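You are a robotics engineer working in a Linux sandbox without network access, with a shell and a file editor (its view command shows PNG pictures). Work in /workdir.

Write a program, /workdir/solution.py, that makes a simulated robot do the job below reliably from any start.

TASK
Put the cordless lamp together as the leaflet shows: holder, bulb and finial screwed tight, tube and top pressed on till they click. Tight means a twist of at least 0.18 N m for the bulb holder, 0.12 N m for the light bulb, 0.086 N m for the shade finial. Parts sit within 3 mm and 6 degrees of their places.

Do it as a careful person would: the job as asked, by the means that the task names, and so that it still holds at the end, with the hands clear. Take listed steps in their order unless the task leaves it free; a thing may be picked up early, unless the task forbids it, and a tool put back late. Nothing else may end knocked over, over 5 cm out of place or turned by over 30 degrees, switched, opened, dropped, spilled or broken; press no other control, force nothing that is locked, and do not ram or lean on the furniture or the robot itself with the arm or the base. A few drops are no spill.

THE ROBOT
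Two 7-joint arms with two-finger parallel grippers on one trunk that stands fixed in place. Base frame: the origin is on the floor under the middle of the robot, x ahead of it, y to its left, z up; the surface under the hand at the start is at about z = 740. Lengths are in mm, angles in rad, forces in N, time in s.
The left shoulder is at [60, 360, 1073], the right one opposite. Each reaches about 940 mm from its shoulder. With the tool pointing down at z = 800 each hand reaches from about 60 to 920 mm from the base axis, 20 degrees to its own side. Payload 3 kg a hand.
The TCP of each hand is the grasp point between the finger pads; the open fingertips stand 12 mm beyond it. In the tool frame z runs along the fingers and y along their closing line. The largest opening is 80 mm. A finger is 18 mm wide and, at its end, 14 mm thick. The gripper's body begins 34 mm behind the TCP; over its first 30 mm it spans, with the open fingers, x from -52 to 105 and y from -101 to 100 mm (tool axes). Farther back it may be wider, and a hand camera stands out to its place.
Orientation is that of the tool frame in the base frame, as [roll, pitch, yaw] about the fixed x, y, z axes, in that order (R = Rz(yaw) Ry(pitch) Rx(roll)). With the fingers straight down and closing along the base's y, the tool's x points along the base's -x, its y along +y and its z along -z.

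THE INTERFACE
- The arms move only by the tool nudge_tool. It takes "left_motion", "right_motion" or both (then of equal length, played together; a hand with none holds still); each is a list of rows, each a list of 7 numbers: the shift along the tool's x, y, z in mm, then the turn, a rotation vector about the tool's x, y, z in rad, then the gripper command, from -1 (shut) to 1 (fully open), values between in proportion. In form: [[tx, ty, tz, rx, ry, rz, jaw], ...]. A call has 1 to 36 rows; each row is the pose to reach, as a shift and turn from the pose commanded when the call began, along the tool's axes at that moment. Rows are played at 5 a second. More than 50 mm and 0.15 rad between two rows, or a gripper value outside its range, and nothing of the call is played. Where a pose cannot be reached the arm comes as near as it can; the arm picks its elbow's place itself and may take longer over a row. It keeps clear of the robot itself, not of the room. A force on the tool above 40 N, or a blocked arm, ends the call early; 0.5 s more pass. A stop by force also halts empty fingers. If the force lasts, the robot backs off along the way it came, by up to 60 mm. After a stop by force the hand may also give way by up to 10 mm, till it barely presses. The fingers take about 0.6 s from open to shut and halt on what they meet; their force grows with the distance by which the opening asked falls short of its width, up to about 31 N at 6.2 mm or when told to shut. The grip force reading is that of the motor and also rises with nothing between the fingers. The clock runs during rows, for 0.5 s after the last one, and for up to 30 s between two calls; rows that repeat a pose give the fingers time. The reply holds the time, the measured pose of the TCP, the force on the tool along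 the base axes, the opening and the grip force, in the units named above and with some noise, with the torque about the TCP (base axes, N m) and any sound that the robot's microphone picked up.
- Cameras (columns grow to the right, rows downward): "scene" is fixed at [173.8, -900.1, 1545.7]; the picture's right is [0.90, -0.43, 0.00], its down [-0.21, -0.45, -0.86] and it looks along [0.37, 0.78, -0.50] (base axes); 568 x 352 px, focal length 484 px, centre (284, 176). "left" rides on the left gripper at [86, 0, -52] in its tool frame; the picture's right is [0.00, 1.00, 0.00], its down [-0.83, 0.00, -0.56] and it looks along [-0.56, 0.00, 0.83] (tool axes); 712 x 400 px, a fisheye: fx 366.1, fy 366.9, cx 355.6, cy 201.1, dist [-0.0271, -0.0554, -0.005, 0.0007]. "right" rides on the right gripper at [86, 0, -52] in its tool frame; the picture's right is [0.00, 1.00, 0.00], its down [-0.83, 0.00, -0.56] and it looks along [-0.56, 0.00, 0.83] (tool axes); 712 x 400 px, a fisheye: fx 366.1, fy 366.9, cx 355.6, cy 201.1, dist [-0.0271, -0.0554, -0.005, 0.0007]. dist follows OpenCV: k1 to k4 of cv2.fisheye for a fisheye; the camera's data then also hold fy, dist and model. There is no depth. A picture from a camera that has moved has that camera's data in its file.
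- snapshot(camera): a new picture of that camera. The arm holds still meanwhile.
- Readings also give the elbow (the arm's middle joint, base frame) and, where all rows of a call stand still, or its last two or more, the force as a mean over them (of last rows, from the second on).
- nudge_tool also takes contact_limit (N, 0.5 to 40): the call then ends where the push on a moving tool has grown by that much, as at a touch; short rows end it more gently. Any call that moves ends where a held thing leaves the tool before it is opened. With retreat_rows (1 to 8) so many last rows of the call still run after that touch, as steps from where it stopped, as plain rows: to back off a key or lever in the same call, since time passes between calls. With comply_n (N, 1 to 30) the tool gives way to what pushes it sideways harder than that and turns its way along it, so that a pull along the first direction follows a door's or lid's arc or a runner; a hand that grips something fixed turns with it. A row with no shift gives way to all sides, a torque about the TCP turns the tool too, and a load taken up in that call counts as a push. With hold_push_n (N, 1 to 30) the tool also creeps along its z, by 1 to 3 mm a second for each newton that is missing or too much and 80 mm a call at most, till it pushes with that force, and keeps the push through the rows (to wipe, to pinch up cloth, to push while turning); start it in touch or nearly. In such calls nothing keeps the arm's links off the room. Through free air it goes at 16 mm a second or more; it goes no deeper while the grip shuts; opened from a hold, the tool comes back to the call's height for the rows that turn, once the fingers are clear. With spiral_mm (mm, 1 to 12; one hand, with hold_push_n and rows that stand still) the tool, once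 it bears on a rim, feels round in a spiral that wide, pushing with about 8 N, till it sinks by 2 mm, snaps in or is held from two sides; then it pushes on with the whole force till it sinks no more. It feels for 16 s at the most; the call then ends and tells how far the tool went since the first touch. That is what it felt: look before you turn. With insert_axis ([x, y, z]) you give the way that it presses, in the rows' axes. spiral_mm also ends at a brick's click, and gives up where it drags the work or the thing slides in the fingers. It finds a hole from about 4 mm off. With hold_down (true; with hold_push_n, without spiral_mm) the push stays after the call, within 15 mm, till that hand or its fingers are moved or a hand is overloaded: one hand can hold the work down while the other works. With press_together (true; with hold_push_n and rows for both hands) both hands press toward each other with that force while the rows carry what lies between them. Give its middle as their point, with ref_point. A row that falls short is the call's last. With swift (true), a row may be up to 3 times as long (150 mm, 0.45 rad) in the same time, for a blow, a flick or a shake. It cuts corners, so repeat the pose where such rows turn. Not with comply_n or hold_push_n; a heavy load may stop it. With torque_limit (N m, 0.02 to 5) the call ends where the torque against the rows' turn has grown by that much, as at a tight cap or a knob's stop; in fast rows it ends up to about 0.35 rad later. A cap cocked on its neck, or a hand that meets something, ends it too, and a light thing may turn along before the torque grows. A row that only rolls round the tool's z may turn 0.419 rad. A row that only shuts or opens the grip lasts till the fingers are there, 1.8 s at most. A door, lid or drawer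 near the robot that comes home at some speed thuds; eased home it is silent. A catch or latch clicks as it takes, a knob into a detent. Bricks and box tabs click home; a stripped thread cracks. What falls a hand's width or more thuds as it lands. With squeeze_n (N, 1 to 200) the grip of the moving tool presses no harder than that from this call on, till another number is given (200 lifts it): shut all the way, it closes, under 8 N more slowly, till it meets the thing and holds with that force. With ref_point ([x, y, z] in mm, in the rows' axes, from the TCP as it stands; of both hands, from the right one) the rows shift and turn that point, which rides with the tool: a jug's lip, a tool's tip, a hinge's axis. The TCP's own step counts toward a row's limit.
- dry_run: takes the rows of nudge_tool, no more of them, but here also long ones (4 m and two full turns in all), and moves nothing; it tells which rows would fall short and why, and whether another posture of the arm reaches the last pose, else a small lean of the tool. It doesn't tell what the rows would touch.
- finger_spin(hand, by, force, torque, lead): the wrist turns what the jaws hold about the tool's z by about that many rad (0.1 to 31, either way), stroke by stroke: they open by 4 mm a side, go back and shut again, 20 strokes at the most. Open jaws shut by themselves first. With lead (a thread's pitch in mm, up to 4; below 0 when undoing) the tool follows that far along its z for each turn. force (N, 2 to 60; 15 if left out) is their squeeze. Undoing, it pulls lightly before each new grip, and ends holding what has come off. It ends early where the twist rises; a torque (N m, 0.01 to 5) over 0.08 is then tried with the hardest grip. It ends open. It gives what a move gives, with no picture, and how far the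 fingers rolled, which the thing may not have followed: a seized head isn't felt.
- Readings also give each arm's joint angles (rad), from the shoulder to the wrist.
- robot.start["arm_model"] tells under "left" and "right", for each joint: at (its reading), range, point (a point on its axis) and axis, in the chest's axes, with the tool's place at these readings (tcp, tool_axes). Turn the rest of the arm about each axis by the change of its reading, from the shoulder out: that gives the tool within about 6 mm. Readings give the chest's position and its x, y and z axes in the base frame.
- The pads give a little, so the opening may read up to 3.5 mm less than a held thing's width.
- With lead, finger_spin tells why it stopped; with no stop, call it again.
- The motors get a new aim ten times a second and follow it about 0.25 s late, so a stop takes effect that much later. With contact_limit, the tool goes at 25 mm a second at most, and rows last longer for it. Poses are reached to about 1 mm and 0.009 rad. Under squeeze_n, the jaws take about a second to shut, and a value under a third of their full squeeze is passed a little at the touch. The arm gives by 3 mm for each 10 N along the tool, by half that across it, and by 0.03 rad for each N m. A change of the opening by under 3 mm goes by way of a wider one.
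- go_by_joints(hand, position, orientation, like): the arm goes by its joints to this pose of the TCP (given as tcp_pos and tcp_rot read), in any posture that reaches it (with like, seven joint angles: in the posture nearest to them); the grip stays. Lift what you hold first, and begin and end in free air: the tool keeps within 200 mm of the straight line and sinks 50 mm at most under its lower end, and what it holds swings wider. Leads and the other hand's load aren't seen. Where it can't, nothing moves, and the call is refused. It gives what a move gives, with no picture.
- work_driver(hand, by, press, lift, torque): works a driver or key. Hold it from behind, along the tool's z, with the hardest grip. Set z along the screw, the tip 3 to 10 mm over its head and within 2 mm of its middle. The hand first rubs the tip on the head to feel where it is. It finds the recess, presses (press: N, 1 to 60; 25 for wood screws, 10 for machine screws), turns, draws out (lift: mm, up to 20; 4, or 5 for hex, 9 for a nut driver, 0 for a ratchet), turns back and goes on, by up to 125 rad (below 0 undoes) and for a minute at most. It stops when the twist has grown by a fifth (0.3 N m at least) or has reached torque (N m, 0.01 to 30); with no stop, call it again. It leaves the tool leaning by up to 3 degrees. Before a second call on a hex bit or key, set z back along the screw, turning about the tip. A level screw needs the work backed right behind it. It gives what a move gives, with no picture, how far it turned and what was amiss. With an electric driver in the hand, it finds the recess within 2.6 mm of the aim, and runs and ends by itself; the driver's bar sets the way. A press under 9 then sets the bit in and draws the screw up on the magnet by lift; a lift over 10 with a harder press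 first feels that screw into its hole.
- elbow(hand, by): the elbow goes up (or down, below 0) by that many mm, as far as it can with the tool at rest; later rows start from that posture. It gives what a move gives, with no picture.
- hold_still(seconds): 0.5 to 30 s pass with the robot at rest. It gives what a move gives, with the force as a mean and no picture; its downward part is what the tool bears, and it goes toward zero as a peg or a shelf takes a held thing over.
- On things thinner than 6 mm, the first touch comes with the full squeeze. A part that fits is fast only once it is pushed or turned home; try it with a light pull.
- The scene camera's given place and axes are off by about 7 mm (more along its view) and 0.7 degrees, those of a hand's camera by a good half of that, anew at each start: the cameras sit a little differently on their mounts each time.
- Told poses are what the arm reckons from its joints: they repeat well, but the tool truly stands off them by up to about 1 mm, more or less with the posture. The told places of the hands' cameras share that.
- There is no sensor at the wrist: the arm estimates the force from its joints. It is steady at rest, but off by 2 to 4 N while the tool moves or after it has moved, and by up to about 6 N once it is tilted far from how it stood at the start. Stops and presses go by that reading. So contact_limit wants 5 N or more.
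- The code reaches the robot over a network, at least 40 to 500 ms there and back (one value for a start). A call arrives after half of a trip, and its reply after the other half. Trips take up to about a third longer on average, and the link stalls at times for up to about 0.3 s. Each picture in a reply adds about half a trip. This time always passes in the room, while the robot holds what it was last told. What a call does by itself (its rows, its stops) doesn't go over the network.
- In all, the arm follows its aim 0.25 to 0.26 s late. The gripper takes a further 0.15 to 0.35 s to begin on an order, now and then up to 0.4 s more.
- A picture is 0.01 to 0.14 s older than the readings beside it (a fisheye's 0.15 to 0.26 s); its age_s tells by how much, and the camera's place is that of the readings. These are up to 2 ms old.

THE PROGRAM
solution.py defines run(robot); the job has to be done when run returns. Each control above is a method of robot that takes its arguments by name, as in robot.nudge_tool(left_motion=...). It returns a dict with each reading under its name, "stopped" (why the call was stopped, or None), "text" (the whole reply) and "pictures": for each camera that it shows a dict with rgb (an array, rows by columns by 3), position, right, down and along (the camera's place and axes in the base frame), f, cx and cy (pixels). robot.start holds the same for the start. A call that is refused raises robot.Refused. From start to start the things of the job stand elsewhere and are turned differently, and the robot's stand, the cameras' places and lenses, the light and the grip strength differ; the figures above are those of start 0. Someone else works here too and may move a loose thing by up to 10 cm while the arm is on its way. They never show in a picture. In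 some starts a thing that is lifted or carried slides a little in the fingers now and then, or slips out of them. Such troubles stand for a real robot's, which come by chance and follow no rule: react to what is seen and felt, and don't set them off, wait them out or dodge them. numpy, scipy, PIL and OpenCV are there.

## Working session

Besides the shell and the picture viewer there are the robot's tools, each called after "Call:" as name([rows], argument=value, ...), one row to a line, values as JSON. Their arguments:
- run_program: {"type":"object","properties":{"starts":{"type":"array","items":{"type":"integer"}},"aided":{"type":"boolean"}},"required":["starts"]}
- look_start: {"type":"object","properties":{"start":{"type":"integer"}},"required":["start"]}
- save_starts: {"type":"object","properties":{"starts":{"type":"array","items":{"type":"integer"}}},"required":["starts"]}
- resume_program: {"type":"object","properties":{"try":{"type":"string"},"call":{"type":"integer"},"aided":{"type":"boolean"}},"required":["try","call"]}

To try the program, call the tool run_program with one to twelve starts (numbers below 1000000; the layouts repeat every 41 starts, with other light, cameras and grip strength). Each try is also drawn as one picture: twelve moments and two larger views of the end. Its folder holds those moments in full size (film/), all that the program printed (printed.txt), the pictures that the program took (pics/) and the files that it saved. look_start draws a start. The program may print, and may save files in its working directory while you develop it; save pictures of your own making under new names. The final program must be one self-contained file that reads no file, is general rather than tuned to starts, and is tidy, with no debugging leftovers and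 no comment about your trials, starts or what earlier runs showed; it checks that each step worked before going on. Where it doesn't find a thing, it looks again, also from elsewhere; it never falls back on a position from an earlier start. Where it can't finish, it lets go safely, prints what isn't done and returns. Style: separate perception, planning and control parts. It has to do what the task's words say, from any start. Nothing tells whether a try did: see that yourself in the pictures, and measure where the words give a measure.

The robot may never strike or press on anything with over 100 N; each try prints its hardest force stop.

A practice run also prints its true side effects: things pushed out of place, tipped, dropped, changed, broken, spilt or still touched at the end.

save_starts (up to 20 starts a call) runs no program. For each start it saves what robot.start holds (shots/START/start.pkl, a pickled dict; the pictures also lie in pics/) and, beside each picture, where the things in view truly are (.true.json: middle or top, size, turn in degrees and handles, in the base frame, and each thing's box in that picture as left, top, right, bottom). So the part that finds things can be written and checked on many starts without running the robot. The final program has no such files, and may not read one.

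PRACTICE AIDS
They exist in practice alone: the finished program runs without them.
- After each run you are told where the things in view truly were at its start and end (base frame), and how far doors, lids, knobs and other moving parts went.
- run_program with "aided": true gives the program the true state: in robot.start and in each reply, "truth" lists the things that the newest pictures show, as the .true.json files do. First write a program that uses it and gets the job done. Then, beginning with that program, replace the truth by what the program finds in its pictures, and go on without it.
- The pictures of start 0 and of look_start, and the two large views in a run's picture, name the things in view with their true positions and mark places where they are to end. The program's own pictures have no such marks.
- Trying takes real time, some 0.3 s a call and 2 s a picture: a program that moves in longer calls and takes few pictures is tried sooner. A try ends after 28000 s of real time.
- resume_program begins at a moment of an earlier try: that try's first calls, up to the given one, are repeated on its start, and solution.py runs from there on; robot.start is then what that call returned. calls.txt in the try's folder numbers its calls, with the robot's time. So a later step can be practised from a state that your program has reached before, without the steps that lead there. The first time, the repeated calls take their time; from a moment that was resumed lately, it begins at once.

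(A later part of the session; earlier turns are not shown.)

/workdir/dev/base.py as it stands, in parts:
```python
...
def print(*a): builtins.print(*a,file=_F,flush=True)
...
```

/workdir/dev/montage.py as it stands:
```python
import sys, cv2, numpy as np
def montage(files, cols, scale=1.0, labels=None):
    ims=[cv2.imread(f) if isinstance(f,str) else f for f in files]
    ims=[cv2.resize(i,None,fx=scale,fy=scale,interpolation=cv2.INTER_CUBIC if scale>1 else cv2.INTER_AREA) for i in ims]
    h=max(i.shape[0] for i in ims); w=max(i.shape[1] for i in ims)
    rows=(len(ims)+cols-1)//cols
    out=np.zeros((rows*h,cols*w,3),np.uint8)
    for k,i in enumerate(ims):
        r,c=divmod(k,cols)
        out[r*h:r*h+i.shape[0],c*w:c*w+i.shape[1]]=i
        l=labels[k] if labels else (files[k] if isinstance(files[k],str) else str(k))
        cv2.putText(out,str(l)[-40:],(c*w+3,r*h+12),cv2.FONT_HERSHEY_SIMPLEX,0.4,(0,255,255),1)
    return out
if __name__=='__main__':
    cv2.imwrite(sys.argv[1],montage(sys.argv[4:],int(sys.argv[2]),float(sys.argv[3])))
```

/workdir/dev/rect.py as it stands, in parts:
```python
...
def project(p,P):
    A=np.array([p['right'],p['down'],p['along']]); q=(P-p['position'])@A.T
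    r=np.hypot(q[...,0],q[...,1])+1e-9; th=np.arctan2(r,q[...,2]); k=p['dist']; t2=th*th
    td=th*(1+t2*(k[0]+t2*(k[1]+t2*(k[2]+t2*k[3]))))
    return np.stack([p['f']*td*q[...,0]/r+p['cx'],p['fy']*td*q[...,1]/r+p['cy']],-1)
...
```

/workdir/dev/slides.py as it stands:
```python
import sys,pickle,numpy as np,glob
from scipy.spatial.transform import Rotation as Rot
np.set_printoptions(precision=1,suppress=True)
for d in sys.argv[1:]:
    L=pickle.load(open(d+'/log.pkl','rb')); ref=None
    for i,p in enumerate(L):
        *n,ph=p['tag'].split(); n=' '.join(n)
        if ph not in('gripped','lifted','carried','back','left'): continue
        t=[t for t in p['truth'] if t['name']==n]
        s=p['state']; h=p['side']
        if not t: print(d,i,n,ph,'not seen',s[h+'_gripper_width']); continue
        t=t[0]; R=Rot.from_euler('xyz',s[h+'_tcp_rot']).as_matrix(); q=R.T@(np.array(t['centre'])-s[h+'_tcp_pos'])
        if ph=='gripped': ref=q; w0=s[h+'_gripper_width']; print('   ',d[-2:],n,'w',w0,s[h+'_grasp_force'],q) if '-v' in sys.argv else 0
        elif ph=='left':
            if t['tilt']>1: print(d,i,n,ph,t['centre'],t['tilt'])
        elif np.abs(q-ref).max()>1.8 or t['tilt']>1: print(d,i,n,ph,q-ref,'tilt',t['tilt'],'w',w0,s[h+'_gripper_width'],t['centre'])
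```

Call:
run_program(starts=[10,11,12,14,15,16,17,18,19,41,42,43], aided=true)

```text
start 10: the program ran to its end; ended at 190 s after 115 calls; force stops 0; side effects: none; picture: runs/012_start10/film.png
truly, at the start (base frame, mm): seat disc middle [789.0, 445.0, 747.0], turned 149.0 degrees; pear vase middle [675.0, 353.0, 769.0], turned 123.0 degrees; spacer ring middle [707.0, 232.0, 745.0], turned -92.0 degrees; round bead middle [563.0, 46.0, 757.0], turned -149.0 degrees; gallery dish middle [538.0, 245.0, 747.0], turned 79.0 degrees; lamp shade middle [716.0, -258.0, 794.0], turned 165.0 degrees; bulb holder middle [704.0, 154.0, 756.0], turned 82.0 degrees; light bulb middle [664.0, -110.0, 770.0], turned 80.0 degrees; opal tube middle [442.0, 140.0, 785.0], turned -65.0 degrees; studded top middle [540.0, -372.0, 762.0], turned 110.0 degrees; shade finial middle [773.0, -96.0, 754.0], turned 145.0 degrees; lamp foot middle [678.0, 50.0, 816.0], turned -90.0 degrees; espresso cup middle [660.0, -450.0, 768.0], turned -90.0 degrees; leaflet middle [937.0, 50.0, 873.0], turned -90.0 degrees
truly, at the end (base frame, mm): seat disc middle [788.0, 445.0, 747.0], turned 150.0 degrees; pear vase middle [675.0, 354.0, 769.0], turned 122.0 degrees; spacer ring middle [707.0, 232.0, 745.0], turned -92.0 degrees; round bead middle [563.0, 46.0, 757.0], turned -149.0 degrees; gallery dish middle [539.0, 245.0, 747.0], turned 79.0 degrees; lamp shade middle [717.0, -258.0, 794.0], turned 164.0 degrees; bulb holder middle [704.0, 154.0, 756.0], turned 82.0 degrees; light bulb middle [664.0, -110.0, 770.0], turned 80.0 degrees; opal tube middle [442.0, 141.0, 785.0], turned -65.0 degrees; studded top middle [541.0, -373.0, 762.0], turned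 110.0 degrees; shade finial middle [773.0, -96.0, 754.0], turned 145.0 degrees; espresso spoon middle [557.0, -537.0, 755.0], turned -90.0 degrees; espresso spoon middle [593.0, -537.0, 755.0], turned -90.0 degrees; espresso cup middle [660.0, -450.0, 768.0], turned -90.0 degrees; espresso cup middle [660.0, -556.0, 768.0], turned -90.0 degrees

start 11: the program ran to its end; ended at 229 s after 132 calls; force stops 0; side effects: none; picture: runs/012_start11/film.png
truly, at the start (base frame, mm): seat disc middle [582.0, -66.0, 747.0], turned -103.0 degrees; pear vase middle [843.0, 455.0, 769.0], turned 8.0 degrees; spacer ring middle [580.0, 182.0, 745.0], turned -69.0 degrees; round bead middle [539.0, 383.0, 757.0], turned 124.0 degrees; gallery dish middle [649.0, 538.0, 747.0], turned -95.0 degrees; lamp shade middle [751.0, -141.0, 794.0], turned -92.0 degrees; bulb holder middle [617.0, 383.0, 756.0], turned -81.0 degrees; light bulb middle [734.0, 317.0, 770.0], turned 15.0 degrees; opal tube middle [486.0, -121.0, 785.0], turned -107.0 degrees; studded top middle [590.0, 90.0, 762.0], turned 53.0 degrees; shade finial middle [851.0, 58.0, 754.0], turned 158.0 degrees; lamp foot middle [728.0, 150.0, 816.0], turned -90.0 degrees
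truly, at the end (base frame, mm): seat disc middle [582.0, -66.0, 747.0], turned -103.0 degrees; pear vase middle [843.0, 455.0, 769.0], turned 8.0 degrees; spacer ring middle [580.0, 182.0, 745.0], turned -69.0 degrees; round bead middle [539.0, 382.0, 757.0], turned 124.0 degrees; gallery dish middle [649.0, 538.0, 747.0], turned -95.0 degrees; lamp shade middle [751.0, -141.0, 794.0], turned -92.0 degrees; bulb holder middle [617.0, 383.0, 756.0], turned -81.0 degrees; light bulb middle [734.0, 316.0, 770.0], turned 15.0 degrees; opal tube middle [486.0, -121.0, 785.0], turned -107.0 degrees; studded top middle [590.0, 90.0, 762.0], turned 53.0 degrees; shade finial middle [851.0, 58.0, 754.0], turned 158.0 degrees; espresso spoon middle [607.0, -437.0, 755.0], turned -90.0 degrees; espresso spoon middle [643.0, -437.0, 755.0], turned -90.0 degrees; espresso cup middle [710.0, -350.0, 768.0], turned -90.0 degrees; espresso cup middle [710.0, -456.0, 768.0], turned -90.0 degrees

start 12: the program ran to its end; ended at 199 s after 132 calls; force stops 0; side effects: none; picture: runs/012_start12/film.png
truly, at the start (base frame, mm): seat disc middle [591.0, 86.0, 747.0], turned 99.0 degrees; pear vase middle [705.0, 235.0, 769.0], turned -126.0 degrees; spacer ring middle [579.0, 461.0, 745.0], turned -50.0 degrees; round bead middle [812.0, -43.0, 757.0], turned 41.0 degrees; gallery dish middle [601.0, 285.0, 747.0], turned -12.0 degrees; lamp shade middle [927.0, -242.0, 794.0], turned -7.0 degrees; bulb holder middle [625.0, 360.0, 756.0], turned -110.0 degrees; light bulb middle [841.0, 195.0, 770.0], turned -67.0 degrees; opal tube middle [821.0, 269.0, 785.0], turned 6.0 degrees; studded top middle [467.0, -10.0, 762.0], turned 73.0 degrees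; shade finial middle [712.0, -47.0, 754.0], turned -165.0 degrees; lamp foot middle [728.0, 100.0, 816.0], turned -90.0 degrees; espresso cup middle [710.0, -400.0, 768.0], turned -90.0 degrees; leaflet middle [987.0, 100.0, 873.0], turned -90.0 degrees
truly, at the end (base frame, mm): seat disc middle [590.0, 86.0, 747.0], turned 100.0 degrees; pear vase middle [705.0, 235.0, 769.0], turned -126.0 degrees; spacer ring middle [579.0, 462.0, 745.0], turned -43.0 degrees; round bead middle [812.0, -43.0, 757.0], turned 41.0 degrees; gallery dish middle [601.0, 285.0, 747.0], turned -11.0 degrees; lamp shade middle [927.0, -242.0, 794.0], turned -7.0 degrees; bulb holder middle [625.0, 361.0, 756.0], turned -113.0 degrees; light bulb middle [841.0, 195.0, 770.0], turned -67.0 degrees; opal tube middle [820.0, 269.0, 785.0], turned 5.0 degrees; studded top middle [468.0, -10.0, 762.0], turned 73.0 degrees; shade finial middle [713.0, -47.0, 754.0], turned -165.0 degrees; espresso spoon middle [607.0, -487.0, 755.0], turned -90.0 degrees; espresso spoon middle [643.0, -487.0, 755.0], turned -90.0 degrees; espresso cup middle [710.0, -400.0, 768.0], turned -90.0 degrees; espresso cup middle [710.0, -506.0, 768.0], turned -90.0 degrees

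start 14: the program ran to its end; ended at 233 s after 151 calls; force stops 0; side effects: none; picture: runs/012_start14/film.png
truly, at the start (base frame, mm): seat disc middle [691.0, 304.0, 747.0], turned 61.0 degrees; pear vase middle [617.0, 582.0, 769.0], turned 115.0 degrees; spacer ring middle [591.0, 439.0, 745.0], turned -138.0 degrees; round bead middle [666.0, 414.0, 757.0], turned -74.0 degrees; gallery dish middle [496.0, 372.0, 747.0], turned 13.0 degrees; lamp shade middle [712.0, -152.0, 794.0], turned -168.0 degrees; bulb holder middle [618.0, 313.0, 756.0], turned 25.0 degrees; light bulb middle [662.0, 14.0, 770.0], turned 73.0 degrees; opal tube middle [489.0, 275.0, 785.0], turned -156.0 degrees; studded top middle [438.0, -32.0, 762.0], turned -78.0 degrees; shade finial middle [484.0, -166.0, 754.0], turned 117.0 degrees; lamp foot middle [678.0, 150.0, 816.0], turned -90.0 degrees; espresso cup middle [660.0, -350.0, 768.0], turned -90.0 degrees
truly, at the end (base frame, mm): seat disc middle [691.0, 304.0, 747.0], turned 61.0 degrees; pear vase middle [618.0, 582.0, 769.0], turned 115.0 degrees; spacer ring middle [591.0, 440.0, 745.0], turned -139.0 degrees; round bead middle [666.0, 414.0, 757.0], turned -74.0 degrees; gallery dish middle [496.0, 372.0, 747.0], turned 13.0 degrees; lamp shade middle [712.0, -152.0, 794.0], turned -167.0 degrees; bulb holder middle [618.0, 313.0, 756.0], turned 25.0 degrees; light bulb middle [662.0, 14.0, 770.0], turned 73.0 degrees; opal tube middle [490.0, 276.0, 785.0], turned -156.0 degrees; studded top middle [486.0, -63.0, 762.0], turned -60.0 degrees; shade finial middle [484.0, -166.0, 754.0], turned 117.0 degrees; espresso spoon middle [557.0, -437.0, 755.0], turned -90.0 degrees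; espresso spoon middle [593.0, -437.0, 755.0], turned -90.0 degrees; espresso cup middle [660.0, -350.0, 768.0], turned -90.0 degrees; espresso cup middle [660.0, -456.0, 768.0], turned -90.0 degrees

start 15: the program ran to its end; ended at 233 s after 166 calls; force stops 0; side effects: none; picture: runs/012_start15/film.png
truly, at the start (base frame, mm): seat disc middle [471.0, 56.0, 747.0], turned 55.0 degrees; pear vase middle [637.0, 232.0, 769.0], turned 97.0 degrees; spacer ring middle [553.0, 308.0, 745.0], turned -65.0 degrees; round bead middle [690.0, 426.0, 757.0], turned 178.0 degrees; gallery dish middle [831.0, 332.0, 747.0], turned -60.0 degrees; lamp shade middle [707.0, -258.0, 794.0], turned -71.0 degrees; bulb holder middle [636.0, 348.0, 756.0], turned -74.0 degrees; light bulb middle [527.0, -21.0, 770.0], turned 44.0 degrees; opal tube middle [710.0, -79.0, 785.0], turned 96.0 degrees; studded top middle [542.0, -223.0, 762.0], turned 87.0 degrees; shade finial middle [519.0, -147.0, 754.0], turned 137.0 degrees; lamp foot middle [678.0, 50.0, 816.0], turned -90.0 degrees; espresso cup middle [660.0, -450.0, 768.0], turned -90.0 degrees; sugar pot lid middle [743.0, -482.0, 753.0], turned -90.0 degrees; leaflet middle [937.0, 50.0, 873.0], turned -90.0 degrees; espresso spoon middle [593.0, -537.0, 755.0], turned -90.0 degrees
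truly, at the end (base frame, mm): seat disc middle [471.0, 56.0, 747.0], turned 54.0 degrees; pear vase middle [637.0, 232.0, 769.0], turned 97.0 degrees; spacer ring middle [553.0, 308.0, 745.0], turned -65.0 degrees; round bead middle [690.0, 427.0, 757.0], turned 178.0 degrees; gallery dish middle [831.0, 332.0, 747.0], turned -60.0 degrees; lamp shade middle [708.0, -258.0, 794.0], turned -71.0 degrees; bulb holder middle [636.0, 347.0, 756.0], turned -74.0 degrees; light bulb middle [527.0, -21.0, 770.0], turned 44.0 degrees; opal tube middle [710.0, -79.0, 785.0], turned 96.0 degrees; studded top middle [542.0, -223.0, 762.0], turned 88.0 degrees; shade finial middle [519.0, -148.0, 754.0], turned 136.0 degrees; espresso spoon middle [557.0, -537.0, 755.0], turned -90.0 degrees; espresso spoon middle [593.0, -537.0, 755.0], turned -90.0 degrees; espresso cup middle [660.0, -450.0, 768.0], turned -90.0 degrees; espresso cup middle [660.0, -556.0, 768.0], turned -90.0 degrees

start 16: the program ran to its end; ended at 153 s after 117 calls; force stops 0; side effects: none; picture: runs/012_start16/film.png
truly, at the start (base frame, mm): seat disc middle [507.0, -4.0, 747.0], turned -82.0 degrees; pear vase middle [727.0, 168.0, 769.0], turned 90.0 degrees; spacer ring middle [666.0, 250.0, 745.0], turned 19.0 degrees; round bead middle [558.0, 112.0, 757.0], turned 26.0 degrees; gallery dish middle [743.0, 388.0, 747.0], turned 126.0 degrees; lamp shade middle [806.0, -291.0, 794.0], turned -100.0 degrees; bulb holder middle [839.0, 312.0, 756.0], turned 31.0 degrees; light bulb middle [456.0, -113.0, 770.0], turned 63.0 degrees; opal tube middle [642.0, -313.0, 785.0], turned -4.0 degrees; studded top middle [592.0, -409.0, 762.0], turned -132.0 degrees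; shade finial middle [686.0, -150.0, 754.0], turned 110.0 degrees; lamp foot middle [678.0, 0.0, 816.0], turned -90.0 degrees; espresso cup middle [660.0, -500.0, 768.0], turned -90.0 degrees; sugar pot lid middle [743.0, -532.0, 753.0], turned -90.0 degrees; leaflet middle [881.0, 54.0, 873.0], turned -90.0 degrees; espresso spoon middle [593.0, -587.0, 755.0], turned -90.0 degrees
truly, at the end (base frame, mm): seat disc middle [507.0, -4.0, 747.0], turned -82.0 degrees; pear vase middle [727.0, 168.0, 769.0], turned 90.0 degrees; spacer ring middle [629.0, 293.0, 745.0], turned 20.0 degrees; round bead middle [558.0, 112.0, 757.0], turned 26.0 degrees; gallery dish middle [743.0, 388.0, 747.0], turned 127.0 degrees; lamp shade middle [806.0, -290.0, 794.0], turned -100.0 degrees; bulb holder middle [839.0, 312.0, 756.0], turned 31.0 degrees; light bulb middle [457.0, -112.0, 770.0], turned 63.0 degrees; opal tube middle [642.0, -312.0, 785.0], turned -4.0 degrees; studded top middle [592.0, -409.0, 762.0], turned -132.0 degrees; shade finial middle [686.0, -150.0, 754.0], turned 110.0 degrees; espresso spoon middle [557.0, -587.0, 755.0], turned -90.0 degrees; espresso cup middle [660.0, -500.0, 768.0], turned -90.0 degrees; espresso spoon middle [593.0, -587.0, 755.0], turned -90.0 degrees

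start 17: the program ran to its end; ended at 150 s after 115 calls; force stops 0; side effects: none; picture: runs/012_start17/film.png
truly, at the start (base frame, mm): seat disc middle [549.0, 399.0, 747.0], turned 39.0 degrees; pear vase middle [810.0, 337.0, 769.0], turned 72.0 degrees; spacer ring middle [671.0, 231.0, 745.0], turned 155.0 degrees; round bead middle [620.0, 313.0, 757.0], turned 51.0 degrees; gallery dish middle [541.0, 184.0, 747.0], turned 85.0 degrees; lamp shade middle [753.0, -212.0, 794.0], turned -156.0 degrees; bulb holder middle [807.0, 416.0, 756.0], turned -43.0 degrees; light bulb middle [534.0, -73.0, 770.0], turned -93.0 degrees; opal tube middle [779.0, 249.0, 785.0], turned -95.0 degrees; studded top middle [503.0, 70.0, 762.0], turned -57.0 degrees; shade finial middle [446.0, -120.0, 754.0], turned -91.0 degrees; lamp foot middle [728.0, 100.0, 816.0], turned -90.0 degrees; espresso cup middle [710.0, -400.0, 768.0], turned -90.0 degrees
truly, at the end (base frame, mm): seat disc middle [549.0, 399.0, 747.0], turned 37.0 degrees; pear vase middle [810.0, 337.0, 769.0], turned 72.0 degrees; spacer ring middle [671.0, 231.0, 745.0], turned 155.0 degrees; round bead middle [620.0, 313.0, 757.0], turned 51.0 degrees; gallery dish middle [541.0, 184.0, 747.0], turned 85.0 degrees; lamp shade middle [753.0, -212.0, 794.0], turned -157.0 degrees; bulb holder middle [807.0, 416.0, 756.0], turned -43.0 degrees; light bulb middle [535.0, -73.0, 770.0], turned -93.0 degrees; opal tube middle [779.0, 249.0, 785.0], turned -95.0 degrees; studded top middle [504.0, 70.0, 762.0], turned -56.0 degrees; shade finial middle [446.0, -120.0, 754.0], turned -91.0 degrees; espresso spoon middle [607.0, -487.0, 755.0], turned -90.0 degrees; espresso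 spoon middle [643.0, -487.0, 755.0], turned -90.0 degrees; espresso cup middle [710.0, -400.0, 768.0], turned -90.0 degrees; espresso cup middle [710.0, -506.0, 768.0], turned -90.0 degrees

start 18: the program ran to its end; ended at 199 s after 149 calls; force stops 0; side effects: none; picture: runs/012_start18/film.png
truly, at the start (base frame, mm): seat disc middle [692.0, 271.0, 747.0], turned -24.0 degrees; pear vase middle [762.0, 381.0, 769.0], turned 44.0 degrees; spacer ring middle [531.0, 334.0, 745.0], turned 154.0 degrees; round bead middle [734.0, -99.0, 757.0], turned 118.0 degrees; gallery dish middle [714.0, 188.0, 747.0], turned -174.0 degrees; lamp shade middle [731.0, -295.0, 794.0], turned -94.0 degrees; bulb holder middle [544.0, 164.0, 756.0], turned -58.0 degrees; light bulb middle [497.0, 69.0, 770.0], turned -100.0 degrees; opal tube middle [605.0, 156.0, 785.0], turned -176.0 degrees; studded top middle [525.0, -347.0, 762.0], turned -85.0 degrees; shade finial middle [512.0, -145.0, 754.0], turned -11.0 degrees; lamp foot middle [678.0, 50.0, 816.0], turned -90.0 degrees; espresso cup middle [660.0, -450.0, 768.0], turned -90.0 degrees; leaflet middle [937.0, 50.0, 873.0], turned -90.0 degrees; sugar pot lid middle [743.0, -482.0, 753.0], turned -90.0 degrees
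truly, at the end (base frame, mm): seat disc middle [692.0, 271.0, 747.0], turned -24.0 degrees; pear vase middle [762.0, 381.0, 769.0], turned 44.0 degrees; spacer ring middle [532.0, 334.0, 745.0], turned 154.0 degrees; round bead middle [734.0, -99.0, 757.0], turned 118.0 degrees; gallery dish middle [714.0, 188.0, 747.0], turned -174.0 degrees; lamp shade middle [731.0, -296.0, 794.0], turned -94.0 degrees; bulb holder middle [544.0, 164.0, 756.0], turned -58.0 degrees; light bulb middle [497.0, 69.0, 770.0], turned -100.0 degrees; opal tube middle [605.0, 155.0, 785.0], turned -176.0 degrees; studded top middle [525.0, -348.0, 762.0], turned -85.0 degrees; shade finial middle [513.0, -145.0, 754.0], turned -11.0 degrees; espresso spoon middle [557.0, -537.0, 755.0], turned -90.0 degrees; espresso spoon middle [593.0, -537.0, 755.0], turned -90.0 degrees; espresso cup middle [660.0, -450.0, 768.0], turned -90.0 degrees; espresso cup middle [660.0, -556.0, 768.0], turned -90.0 degrees

start 19: the program ran to its end; ended at 204 s after 157 calls; force stops 0; side effects: none; picture: runs/012_start19/film.png
truly, at the start (base frame, mm): seat disc middle [559.0, 69.0, 747.0], turned -83.0 degrees; pear vase middle [688.0, 192.0, 769.0], turned 92.0 degrees; spacer ring middle [644.0, 68.0, 745.0], turned 20.0 degrees; round bead middle [804.0, 268.0, 757.0], turned -47.0 degrees; gallery dish middle [535.0, 239.0, 747.0], turned -97.0 degrees; lamp shade middle [688.0, -380.0, 794.0], turned -87.0 degrees; bulb holder middle [565.0, 163.0, 756.0], turned -177.0 degrees; light bulb middle [692.0, -169.0, 770.0], turned 75.0 degrees; opal tube middle [531.0, -135.0, 785.0], turned -24.0 degrees; studded top middle [511.0, -265.0, 762.0], turned 53.0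 degrees; shade finial middle [836.0, 10.0, 754.0], turned -108.0 degrees; lamp foot middle [728.0, -50.0, 816.0], turned -90.0 degrees; espresso cup middle [710.0, -550.0, 768.0], turned -90.0 degrees
truly, at the end (base frame, mm): seat disc middle [559.0, 68.0, 747.0], turned -83.0 degrees; pear vase middle [688.0, 191.0, 769.0], turned 92.0 degrees; spacer ring middle [644.0, 68.0, 745.0], turned 20.0 degrees; round bead middle [804.0, 269.0, 757.0], turned -47.0 degrees; gallery dish middle [536.0, 238.0, 747.0], turned -97.0 degrees; lamp shade middle [688.0, -380.0, 794.0], turned -87.0 degrees; bulb holder middle [627.0, 205.0, 754.0], turned 18.0 degrees; light bulb middle [692.0, -169.0, 770.0], turned 75.0 degrees; opal tube middle [531.0, -135.0, 785.0], turned -24.0 degrees; studded top middle [511.0, -265.0, 762.0], turned 53.0 degrees; shade finial middle [836.0, 10.0, 754.0], turned -108.0 degrees

start 41: the program ran to its end; ended at 169 s after 115 calls; force stops 0; side effects: none; picture: runs/012_start41/film.png
truly, at the start (base frame, mm): seat disc middle [826.0, 554.0, 747.0], turned 2.0 degrees; pear vase middle [881.0, 281.0, 769.0], turned -6.0 degrees; spacer ring middle [567.0, 293.0, 745.0], turned -135.0 degrees; round bead middle [572.0, 374.0, 757.0], turned -81.0 degrees; gallery dish middle [785.0, 387.0, 747.0], turned -75.0 degrees; lamp shade middle [874.0, -197.0, 794.0], turned 177.0 degrees; bulb holder middle [642.0, 273.0, 756.0], turned 41.0 degrees; light bulb middle [624.0, 101.0, 770.0], turned 5.0 degrees; opal tube middle [787.0, 290.0, 785.0], turned 117.0 degrees; studded top middle [760.0, -33.0, 762.0], turned 162.0 degrees; shade finial middle [540.0, -30.0, 754.0], turned -128.0 degrees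; lamp foot middle [778.0, 150.0, 816.0], turned -90.0 degrees
truly, at the end (base frame, mm): seat disc middle [826.0, 554.0, 747.0], turned 2.0 degrees; pear vase middle [881.0, 281.0, 769.0], turned -6.0 degrees; spacer ring middle [569.0, 293.0, 745.0], turned -135.0 degrees; round bead middle [573.0, 373.0, 757.0], turned -80.0 degrees; gallery dish middle [785.0, 387.0, 747.0], turned -75.0 degrees; lamp shade middle [874.0, -197.0, 794.0], turned 177.0 degrees; bulb holder middle [642.0, 273.0, 756.0], turned 41.0 degrees; light bulb middle [625.0, 101.0, 770.0], turned 5.0 degrees; opal tube middle [787.0, 290.0, 785.0], turned 117.0 degrees; studded top middle [760.0, -33.0, 762.0], turned 162.0 degrees; shade finial middle [540.0, -30.0, 754.0], turned -127.0 degrees; espresso spoon middle [657.0, -437.0, 755.0], turned -90.0 degrees; espresso spoon middle [693.0, -437.0, 755.0], turned -90.0 degrees

start 42: the program ran to its end; ended at 167 s after 115 calls; force stops 0; side effects: none; picture: runs/012_start42/film.png
truly, at the start (base frame, mm): seat disc middle [810.0, 86.0, 747.0], turned 111.0 degrees; pear vase middle [706.0, 149.0, 769.0], turned -6.0 degrees; spacer ring middle [865.0, 278.0, 745.0], turned -87.0 degrees; round bead middle [650.0, -62.0, 757.0], turned 141.0 degrees; gallery dish middle [561.0, -48.0, 747.0], turned 105.0 degrees; lamp shade middle [870.0, -356.0, 794.0], turned -70.0 degrees; bulb holder middle [684.0, 261.0, 756.0], turned 152.0 degrees; light bulb middle [572.0, -185.0, 770.0], turned -95.0 degrees; opal tube middle [838.0, -178.0, 785.0], turned 16.0 degrees; studded top middle [696.0, -321.0, 762.0], turned 52.0 degrees; shade finial middle [590.0, -422.0, 754.0], turned -145.0 degrees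; lamp foot middle [778.0, -50.0, 816.0], turned -90.0 degrees
truly, at the end (base frame, mm): seat disc middle [810.0, 86.0, 747.0], turned 111.0 degrees; pear vase middle [706.0, 150.0, 769.0], turned -3.0 degrees; spacer ring middle [865.0, 278.0, 745.0], turned -87.0 degrees; round bead middle [650.0, -62.0, 757.0], turned 141.0 degrees; gallery dish middle [561.0, -48.0, 747.0], turned 104.0 degrees; lamp shade middle [870.0, -356.0, 794.0], turned -70.0 degrees; bulb holder middle [684.0, 261.0, 756.0], turned 156.0 degrees; light bulb middle [572.0, -185.0, 770.0], turned -96.0 degrees; opal tube middle [838.0, -178.0, 785.0], turned 16.0 degrees; studded top middle [696.0, -321.0, 762.0], turned 56.0 degrees; shade finial middle [590.0, -422.0, 754.0], turned -146.0 degrees

start 43: the program ran to its end; ended at 212 s after 149 calls; force stops 1, the hardest at 40 N; side effects: none; picture: runs/012_start43/film.png
truly, at the start (base frame, mm): seat disc middle [627.0, 353.0, 747.0], turned -85.0 degrees; pear vase middle [789.0, 347.0, 769.0], turned 48.0 degrees; spacer ring middle [675.0, 435.0, 745.0], turned -113.0 degrees; round bead middle [722.0, 516.0, 757.0], turned -32.0 degrees; gallery dish middle [643.0, 220.0, 747.0], turned -146.0 degrees; lamp shade middle [723.0, -234.0, 794.0], turned -98.0 degrees; bulb holder middle [514.0, 411.0, 756.0], turned -6.0 degrees; light bulb middle [615.0, -67.0, 770.0], turned 111.0 degrees; opal tube middle [736.0, -19.0, 785.0], turned 99.0 degrees; studded top middle [835.0, 14.0, 762.0], turned -97.0 degrees; shade finial middle [582.0, 42.0, 754.0], turned 59.0 degrees; espresso spoon middle [607.0, -487.0, 755.0], turned -90.0 degrees; espresso spoon middle [643.0, -487.0, 755.0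], turned -90.0 degrees; espresso cup middle [710.0, -506.0, 768.0], turned -90.0 degrees; espresso cup middle [710.0, -400.0, 768.0], turned -90.0 degrees
truly, at the end (base frame, mm): seat disc middle [628.0, 352.0, 747.0], turned -85.0 degrees; pear vase middle [788.0, 347.0, 769.0], turned 47.0 degrees; spacer ring middle [675.0, 435.0, 745.0], turned -107.0 degrees; round bead middle [723.0, 516.0, 757.0], turned -37.0 degrees; gallery dish middle [643.0, 220.0, 747.0], turned -146.0 degrees; lamp shade middle [723.0, -233.0, 794.0], turned -98.0 degrees; bulb holder middle [515.0, 410.0, 756.0], turned -1.0 degrees; light bulb middle [615.0, -66.0, 770.0], turned 110.0 degrees; opal tube middle [736.0, -19.0, 785.0], turned 99.0 degrees; studded top middle [835.0, 14.0, 762.0], turned -97.0 degrees; shade finial middle [582.0, 42.0, 754.0], turned 59.0 degrees; espresso spoon middle [607.0, -487.0, 755.0], turned -90.0 degrees; espresso spoon middle [643.0, -487.0, 755.0], turned -90.0 degrees; espresso cup middle [710.0, -400.0, 768.0], turned -90.0 degrees; espresso cup middle [710.0, -506.0, 768.0], turned -90.0 degrees
```

```bash
cd /workdir; python3 dev/slides.py runs/012_start*; grep -c "grip None" runs/012*/out.txt | tr '\n' ' '; grep -B2 "left the tool" runs/012*/out.txt | cut -c1-200
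```

```text
runs/012_start12 13 seat disc lifted [-0.1 -0.1  3.3] tilt 1 w 51.0 50.7 [590.0, 86.0, 950.0]
runs/012_start12 14 seat disc carried [ 0.2 -0.4  3.1] tilt 0 w 51.0 50.7 [608.0, 72.0, 950.0]
runs/012_start12 15 seat disc back [-0.3  0.3  3.4] tilt 0 w 51.0 50.7 [590.0, 86.0, 764.0]
runs/012_start19 33 bulb holder lifted [-33.1  67.1 196.8] tilt 90 w 26.9 0.0 [627.0, 205.0, 754.0]
runs/012_start19 34 bulb holder left [627.0, 205.0, 754.0] 90
runs/012_start43 30 round bead back [ 0.1  0.5 -1.3] tilt 3 w 39.7 39.2 [723.0, 516.0, 778.0]
runs/012_start10/out.txt:6 runs/012_start11/out.txt:7 runs/012_start12/out.txt:7 runs/012_start14/out.txt:8 runs/012_start15/out.txt:9 runs/012_start16/out.txt:6 runs/012_start17/out.txt:6 runs/012_start18/out.txt:8 runs/012_start19/out.txt:8 runs/012_start41/out.txt:6 runs/012_start42/out.txt:6 runs/012_start43/out.txt:8 runs/012_start19/out.txt-[113.4] left grip None {} -> [564.9 163.  765.9] F [-1.6, 1.8, -0.7] T [-0.13, -0.35, 0.19] w 26.9 33.2 None []
runs/012_start19/out.txt-   TRUTH bulb holder [565.0, 163.0, 756.0] [740.0, 772.0] yaw -177.0 tilt 0
runs/012_start19/out.txt:[115.5] left go [565. 163. 960.] {} -> [565.  162.5 960.6] F [-0.4, 1.3, -1.6] T [-0.05, -0.18, -0.08] w 0.0 26.0 stopped in row 6 (left hand): the held thing left the tool; t
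```

```bash
cd /workdir; grep -B3 -A2 "passed its limit" runs/012_start43/out.txt | cut -c1-260; grep -A1 "grip None" runs/012_start19/out.txt | grep TRUTH; grep -A1 "grip None" runs/011_start0/printed.txt | grep TRUTH
```

```text
[132.9] left go [643. 220. 960.] {} -> [642.8 220.8 960.7] F [-0.9, 0.5, -1.3] T [-0.05, -0.14, -0.01] w 58.3 28.5 None []
[134.8] left go [643. 220. 774.] {} -> [642.7 220.3 773.9] F [-1.8, 0.6, -0.7] T [-0.17, -0.11, 0.11] w 58.3 27.9 None []
   TRUTH gallery dish [643.0, 220.0, 767.0] [759.0, 774.0] yaw -146.0 tilt 0
[136.7] left go [643. 220. 753.] {'contact_limit': 6} -> [642.5 221.1 754.4] F [-2.6, 0.3, 0.0] T [-0.04, -0.15, 0.1] w 58.3 27.6 stopped in row 6 (left hand): the force on the tool passed its limit at 40 N (the readings are from after the stop); the commanded
[137.9] left grip 80 {} -> [642.5 221.1 754.4] F [-2.6, 0.0, -0.7] T [-0.1, -0.25, 0.12] w 79.9 0.2 None []
[140.2] left go [ 642.5  221.1 1000. ] {} -> [ 642.4  220.8 1000.2] F [-0.5, -0.4, -0.8] T [0.03, -0.1, -0.06] w 79.9 0.0 None []
   TRUTH seat disc [559.0, 69.0, 747.0] [740.0, 753.0] yaw -83.0 tilt 0
   TRUTH pear vase [688.0, 192.0, 769.0] [740.0, 798.0] yaw 92.0 tilt 0
   TRUTH round bead [804.0, 268.0, 757.0] [740.0, 774.0] yaw -47.0 tilt 0
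   TRUTH gallery dish [535.0, 239.0, 747.0] [740.0, 754.0] yaw -97.0 tilt 0
   TRUTH bulb holder [565.0, 163.0, 756.0] [740.0, 772.0] yaw -177.0 tilt 0
   TRUTH opal tube [531.0, -135.0, 785.0] [740.0, 830.0] yaw -24.0 tilt 0
   TRUTH studded top [511.0, -265.0, 762.0] [740.0, 784.0] yaw 53.0 tilt 0
   TRUTH lamp shade [688.0, -379.0, 794.0] [740.0, 848.0] yaw -87.0 tilt 0
   TRUTH spacer ring [568.0, 293.0, 746.0] [740.0, 751.0] yaw -135.0 tilt 0
   TRUTH round bead [572.0, 374.0, 757.0] [740.0, 774.0] yaw -80.0 tilt 0
   TRUTH shade finial [540.0, -29.0, 754.0] [740.0, 768.0] yaw -127.0 tilt 0
   TRUTH light bulb [624.0, 101.0, 771.0] [740.0, 801.0] yaw 5.0 tilt 0
   TRUTH studded top [760.0, -33.0, 762.0] [740.0, 784.0] yaw 162.0 tilt 0
   TRUTH bulb holder [642.0, 273.0, 756.0] [740.0, 772.0] yaw 41.0 tilt 0
```

```bash
mkdir -p /workdir/src; cd /workdir; cat > dev/data.py <<'E'
import pickle,glob,numpy as np,functools
RUNS=sorted(glob.glob('/workdir/runs/011_start*'))+sorted(glob.glob('/workdir/runs/012_start*'))
def load(r): return pickle.load(open(r+'/log.pkl','rb'))
def truth_of(pics):
    T={}
    for p in pics:
        for t in p.get('truth') or []: T.setdefault(t['name'],t)
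    return T
E
python3 - <<'E'
import sys,cv2,numpy as np
sys.path.insert(0,'dev')
from data import *
from rect import project
np.set_printoptions(precision=2,suppress=True)
S={}
for r in RUNS:
    L=load(r); P=[p for p in L if p['tag']=='survey']; T=truth_of(P)
    for p in P:
        im=np.log(cv2.GaussianBlur(p['rgb'].astype('f4'),(0,0),1.0)+8)
        f=np.dstack([im[...,1],im[...,0]-im[...,1],im[...,2]-im[...,1]])
        ref=np.median(f[30:270,130:580].reshape(-1,3),0); f=f-ref
        S.setdefault('ref',[]).append(ref)
        for n,t in T.items():
            c=np.array(t['centre'])
            if n=='lamp foot': c=c+[-30,0,-58]
            if n=='lamp shade': d=p['position']-c; d[2]=0; c=c+72*d/np.linalg.norm(d)
            if n=='opal tube': c=c-[0,0,10]
            if n in('seat disc','gallery dish'): c=c+[15,0,0]
            if n=='spacer ring': c=c+[11,0,3]
            if n=='studded top': c=c-[0,0,8]
            u,v=project(p,c)
            if 60<u<650 and 5<v<270: S.setdefault(n,[]).append(f[int(v),int(u)])
        g=np.random.rand(60,2)*[420,900]+np.array(T['lamp foot']['centre'][:2])+[-330,-380]
        for q in g:
            if min(np.hypot(*(q-t['centre'][:2]))-t['size'][2]*1.3-t['size'][0]/2 for n,t in T.items() if n!='leaflet')<20 or np.hypot(*(q-T['lamp foot']['centre'][:2]+[100,115]))<70: continue
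            u,v=project(p,np.r_[q,740])
            if 60<u<650 and 5<v<270: S.setdefault('table',[]).append(f[int(v),int(u)])
for n,a in S.items():
    a=np.array(a); print('%-15s %4d'%(n,len(a)),*[np.percentile(a[:,k],[2,10,50,90,98]) for k in range(3)])
E
```

```text
ref              176 [4.72 4.78 4.99 5.11 5.2 ] [-0.05 -0.04 -0.02  0.02  0.07] [-0.24 -0.21 -0.16 -0.08 -0.04]
shade finial      70 [-0.7  -0.58 -0.38 -0.06  0.12] [0.11 0.22 0.36 0.44 0.47] [-1.25 -1.18 -1.07 -0.46 -0.08]
table           1323 [-0.36 -0.21  0.    0.13  0.22] [-0.01 -0.01  0.01  0.02  0.07] [-0.12 -0.08 -0.01  0.07  0.11]
lamp shade        45 [-0.29 -0.25 -0.16 -0.04 -0.01] [0.05 0.07 0.12 0.16 0.17] [-0.28 -0.26 -0.22 -0.18 -0.17]
espresso cup      20 [-0.37 -0.31 -0.16  0.06  0.12] [-0.09 -0.08 -0.01  0.09  0.1 ] [-0.18 -0.1  -0.04  0.02  0.07]
pear vase         51 [-0.79 -0.54 -0.32 -0.21 -0.11] [-1.04 -1.02 -0.79 -0.64 -0.42] [-0.1  -0.06  0.    0.02  0.03]
spacer ring       68 [-0.84 -0.64 -0.31  0.34  0.58] [0.04 0.14 0.33 0.41 0.45] [-1.18 -1.09 -0.87 -0.39 -0.11]
round bead        63 [-1.79 -1.24 -0.61 -0.22 -0.08] [-0.33 -0.29 -0.2  -0.03  0.17] [0.04 0.34 0.57 0.66 0.72]
gallery dish      81 [-0.95 -0.76 -0.48  0.28  0.54] [0.03 0.23 0.35 0.45 0.53] [-1.25 -1.16 -1.   -0.73 -0.13]
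bulb holder       82 [-2.11 -1.71 -1.41 -1.13 -0.92] [-0.03  0.02  0.1   0.14  0.18] [-0.1  -0.03  0.05  0.13  0.17]
opal tube         66 [-1.07 -0.64 -0.04  0.11  0.18] [0.   0.04 0.08 0.15 0.18] [-0.17 -0.15 -0.1   0.03  0.12]
lamp foot         55 [-0.42 -0.38 -0.05  0.56  0.61] [-0.01  0.02  0.27  0.34  0.37] [-1.15 -1.05 -0.92 -0.05  0.17]
studded top       75 [-0.76 -0.64 -0.46 -0.08  0.29] [0.15 0.26 0.32 0.43 0.45] [-1.36 -1.23 -1.05 -0.89 -0.53]
seat disc         76 [-0.8  -0.61 -0.43 -0.13  0.15] [0.25 0.3  0.38 0.43 0.46] [-1.24 -1.17 -1.07 -0.91 -0.79]
light bulb        82 [-0.09 -0.01  0.17  0.34  0.42] [0.01 0.03 0.08 0.14 0.15] [-0.1  -0.07  0.06  0.15  0.18]
espresso spoon    17 [-1.04 -0.78 -0.46 -0.22  0.01] [0.06 0.11 0.17 0.21 0.22] [-0.53 -0.43 -0.31 -0.15  0.01]
leaflet           14 [0.21 0.21 0.23 0.36 0.41] [0.12 0.12 0.14 0.15 0.16] [0.05 0.06 0.09 0.12 0.13]
sugar pot lid      6 [-0.65 -0.61 -0.29 -0.13 -0.1 ] [-1.32 -1.25 -0.86 -0.4  -0.14] [-0.06 -0.04 -0.01  0.01  0.01]
```

```bash
cd /workdir; python3 - <<'E'
import sys,cv2,numpy as np
sys.path.insert(0,'dev')
from data import *
from montage import montage
ims=[]
for r,k in ((1,2),(1,3),(6,4),(12,3),(14,6),(17,7)):
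    L=load(RUNS[r]); p=[p for p in L if p['tag']=='survey'][k]
    im=np.log(cv2.GaussianBlur(p['rgb'].astype('f4'),(0,0),1.0)+8)
    f=np.dstack([im[...,1],im[...,0]-im[...,1],im[...,2]-im[...,1]])
    f-=np.median(f[30:270,130:580].reshape(-1,3),0)
    ims.append(p['rgb'][...,::-1].copy())
    ims.append(cv2.applyColorMap(np.clip(128+f[...,1]*1000,0,255).astype('u1'),cv2.COLORMAP_JET))
    ims.append(cv2.applyColorMap(np.clip(128+f[...,2]*400,0,255).astype('u1'),cv2.COLORMAP_JET))
cv2.imwrite('view/a.png',montage(ims,3,0.75))
E
```

```text
(no output)
```

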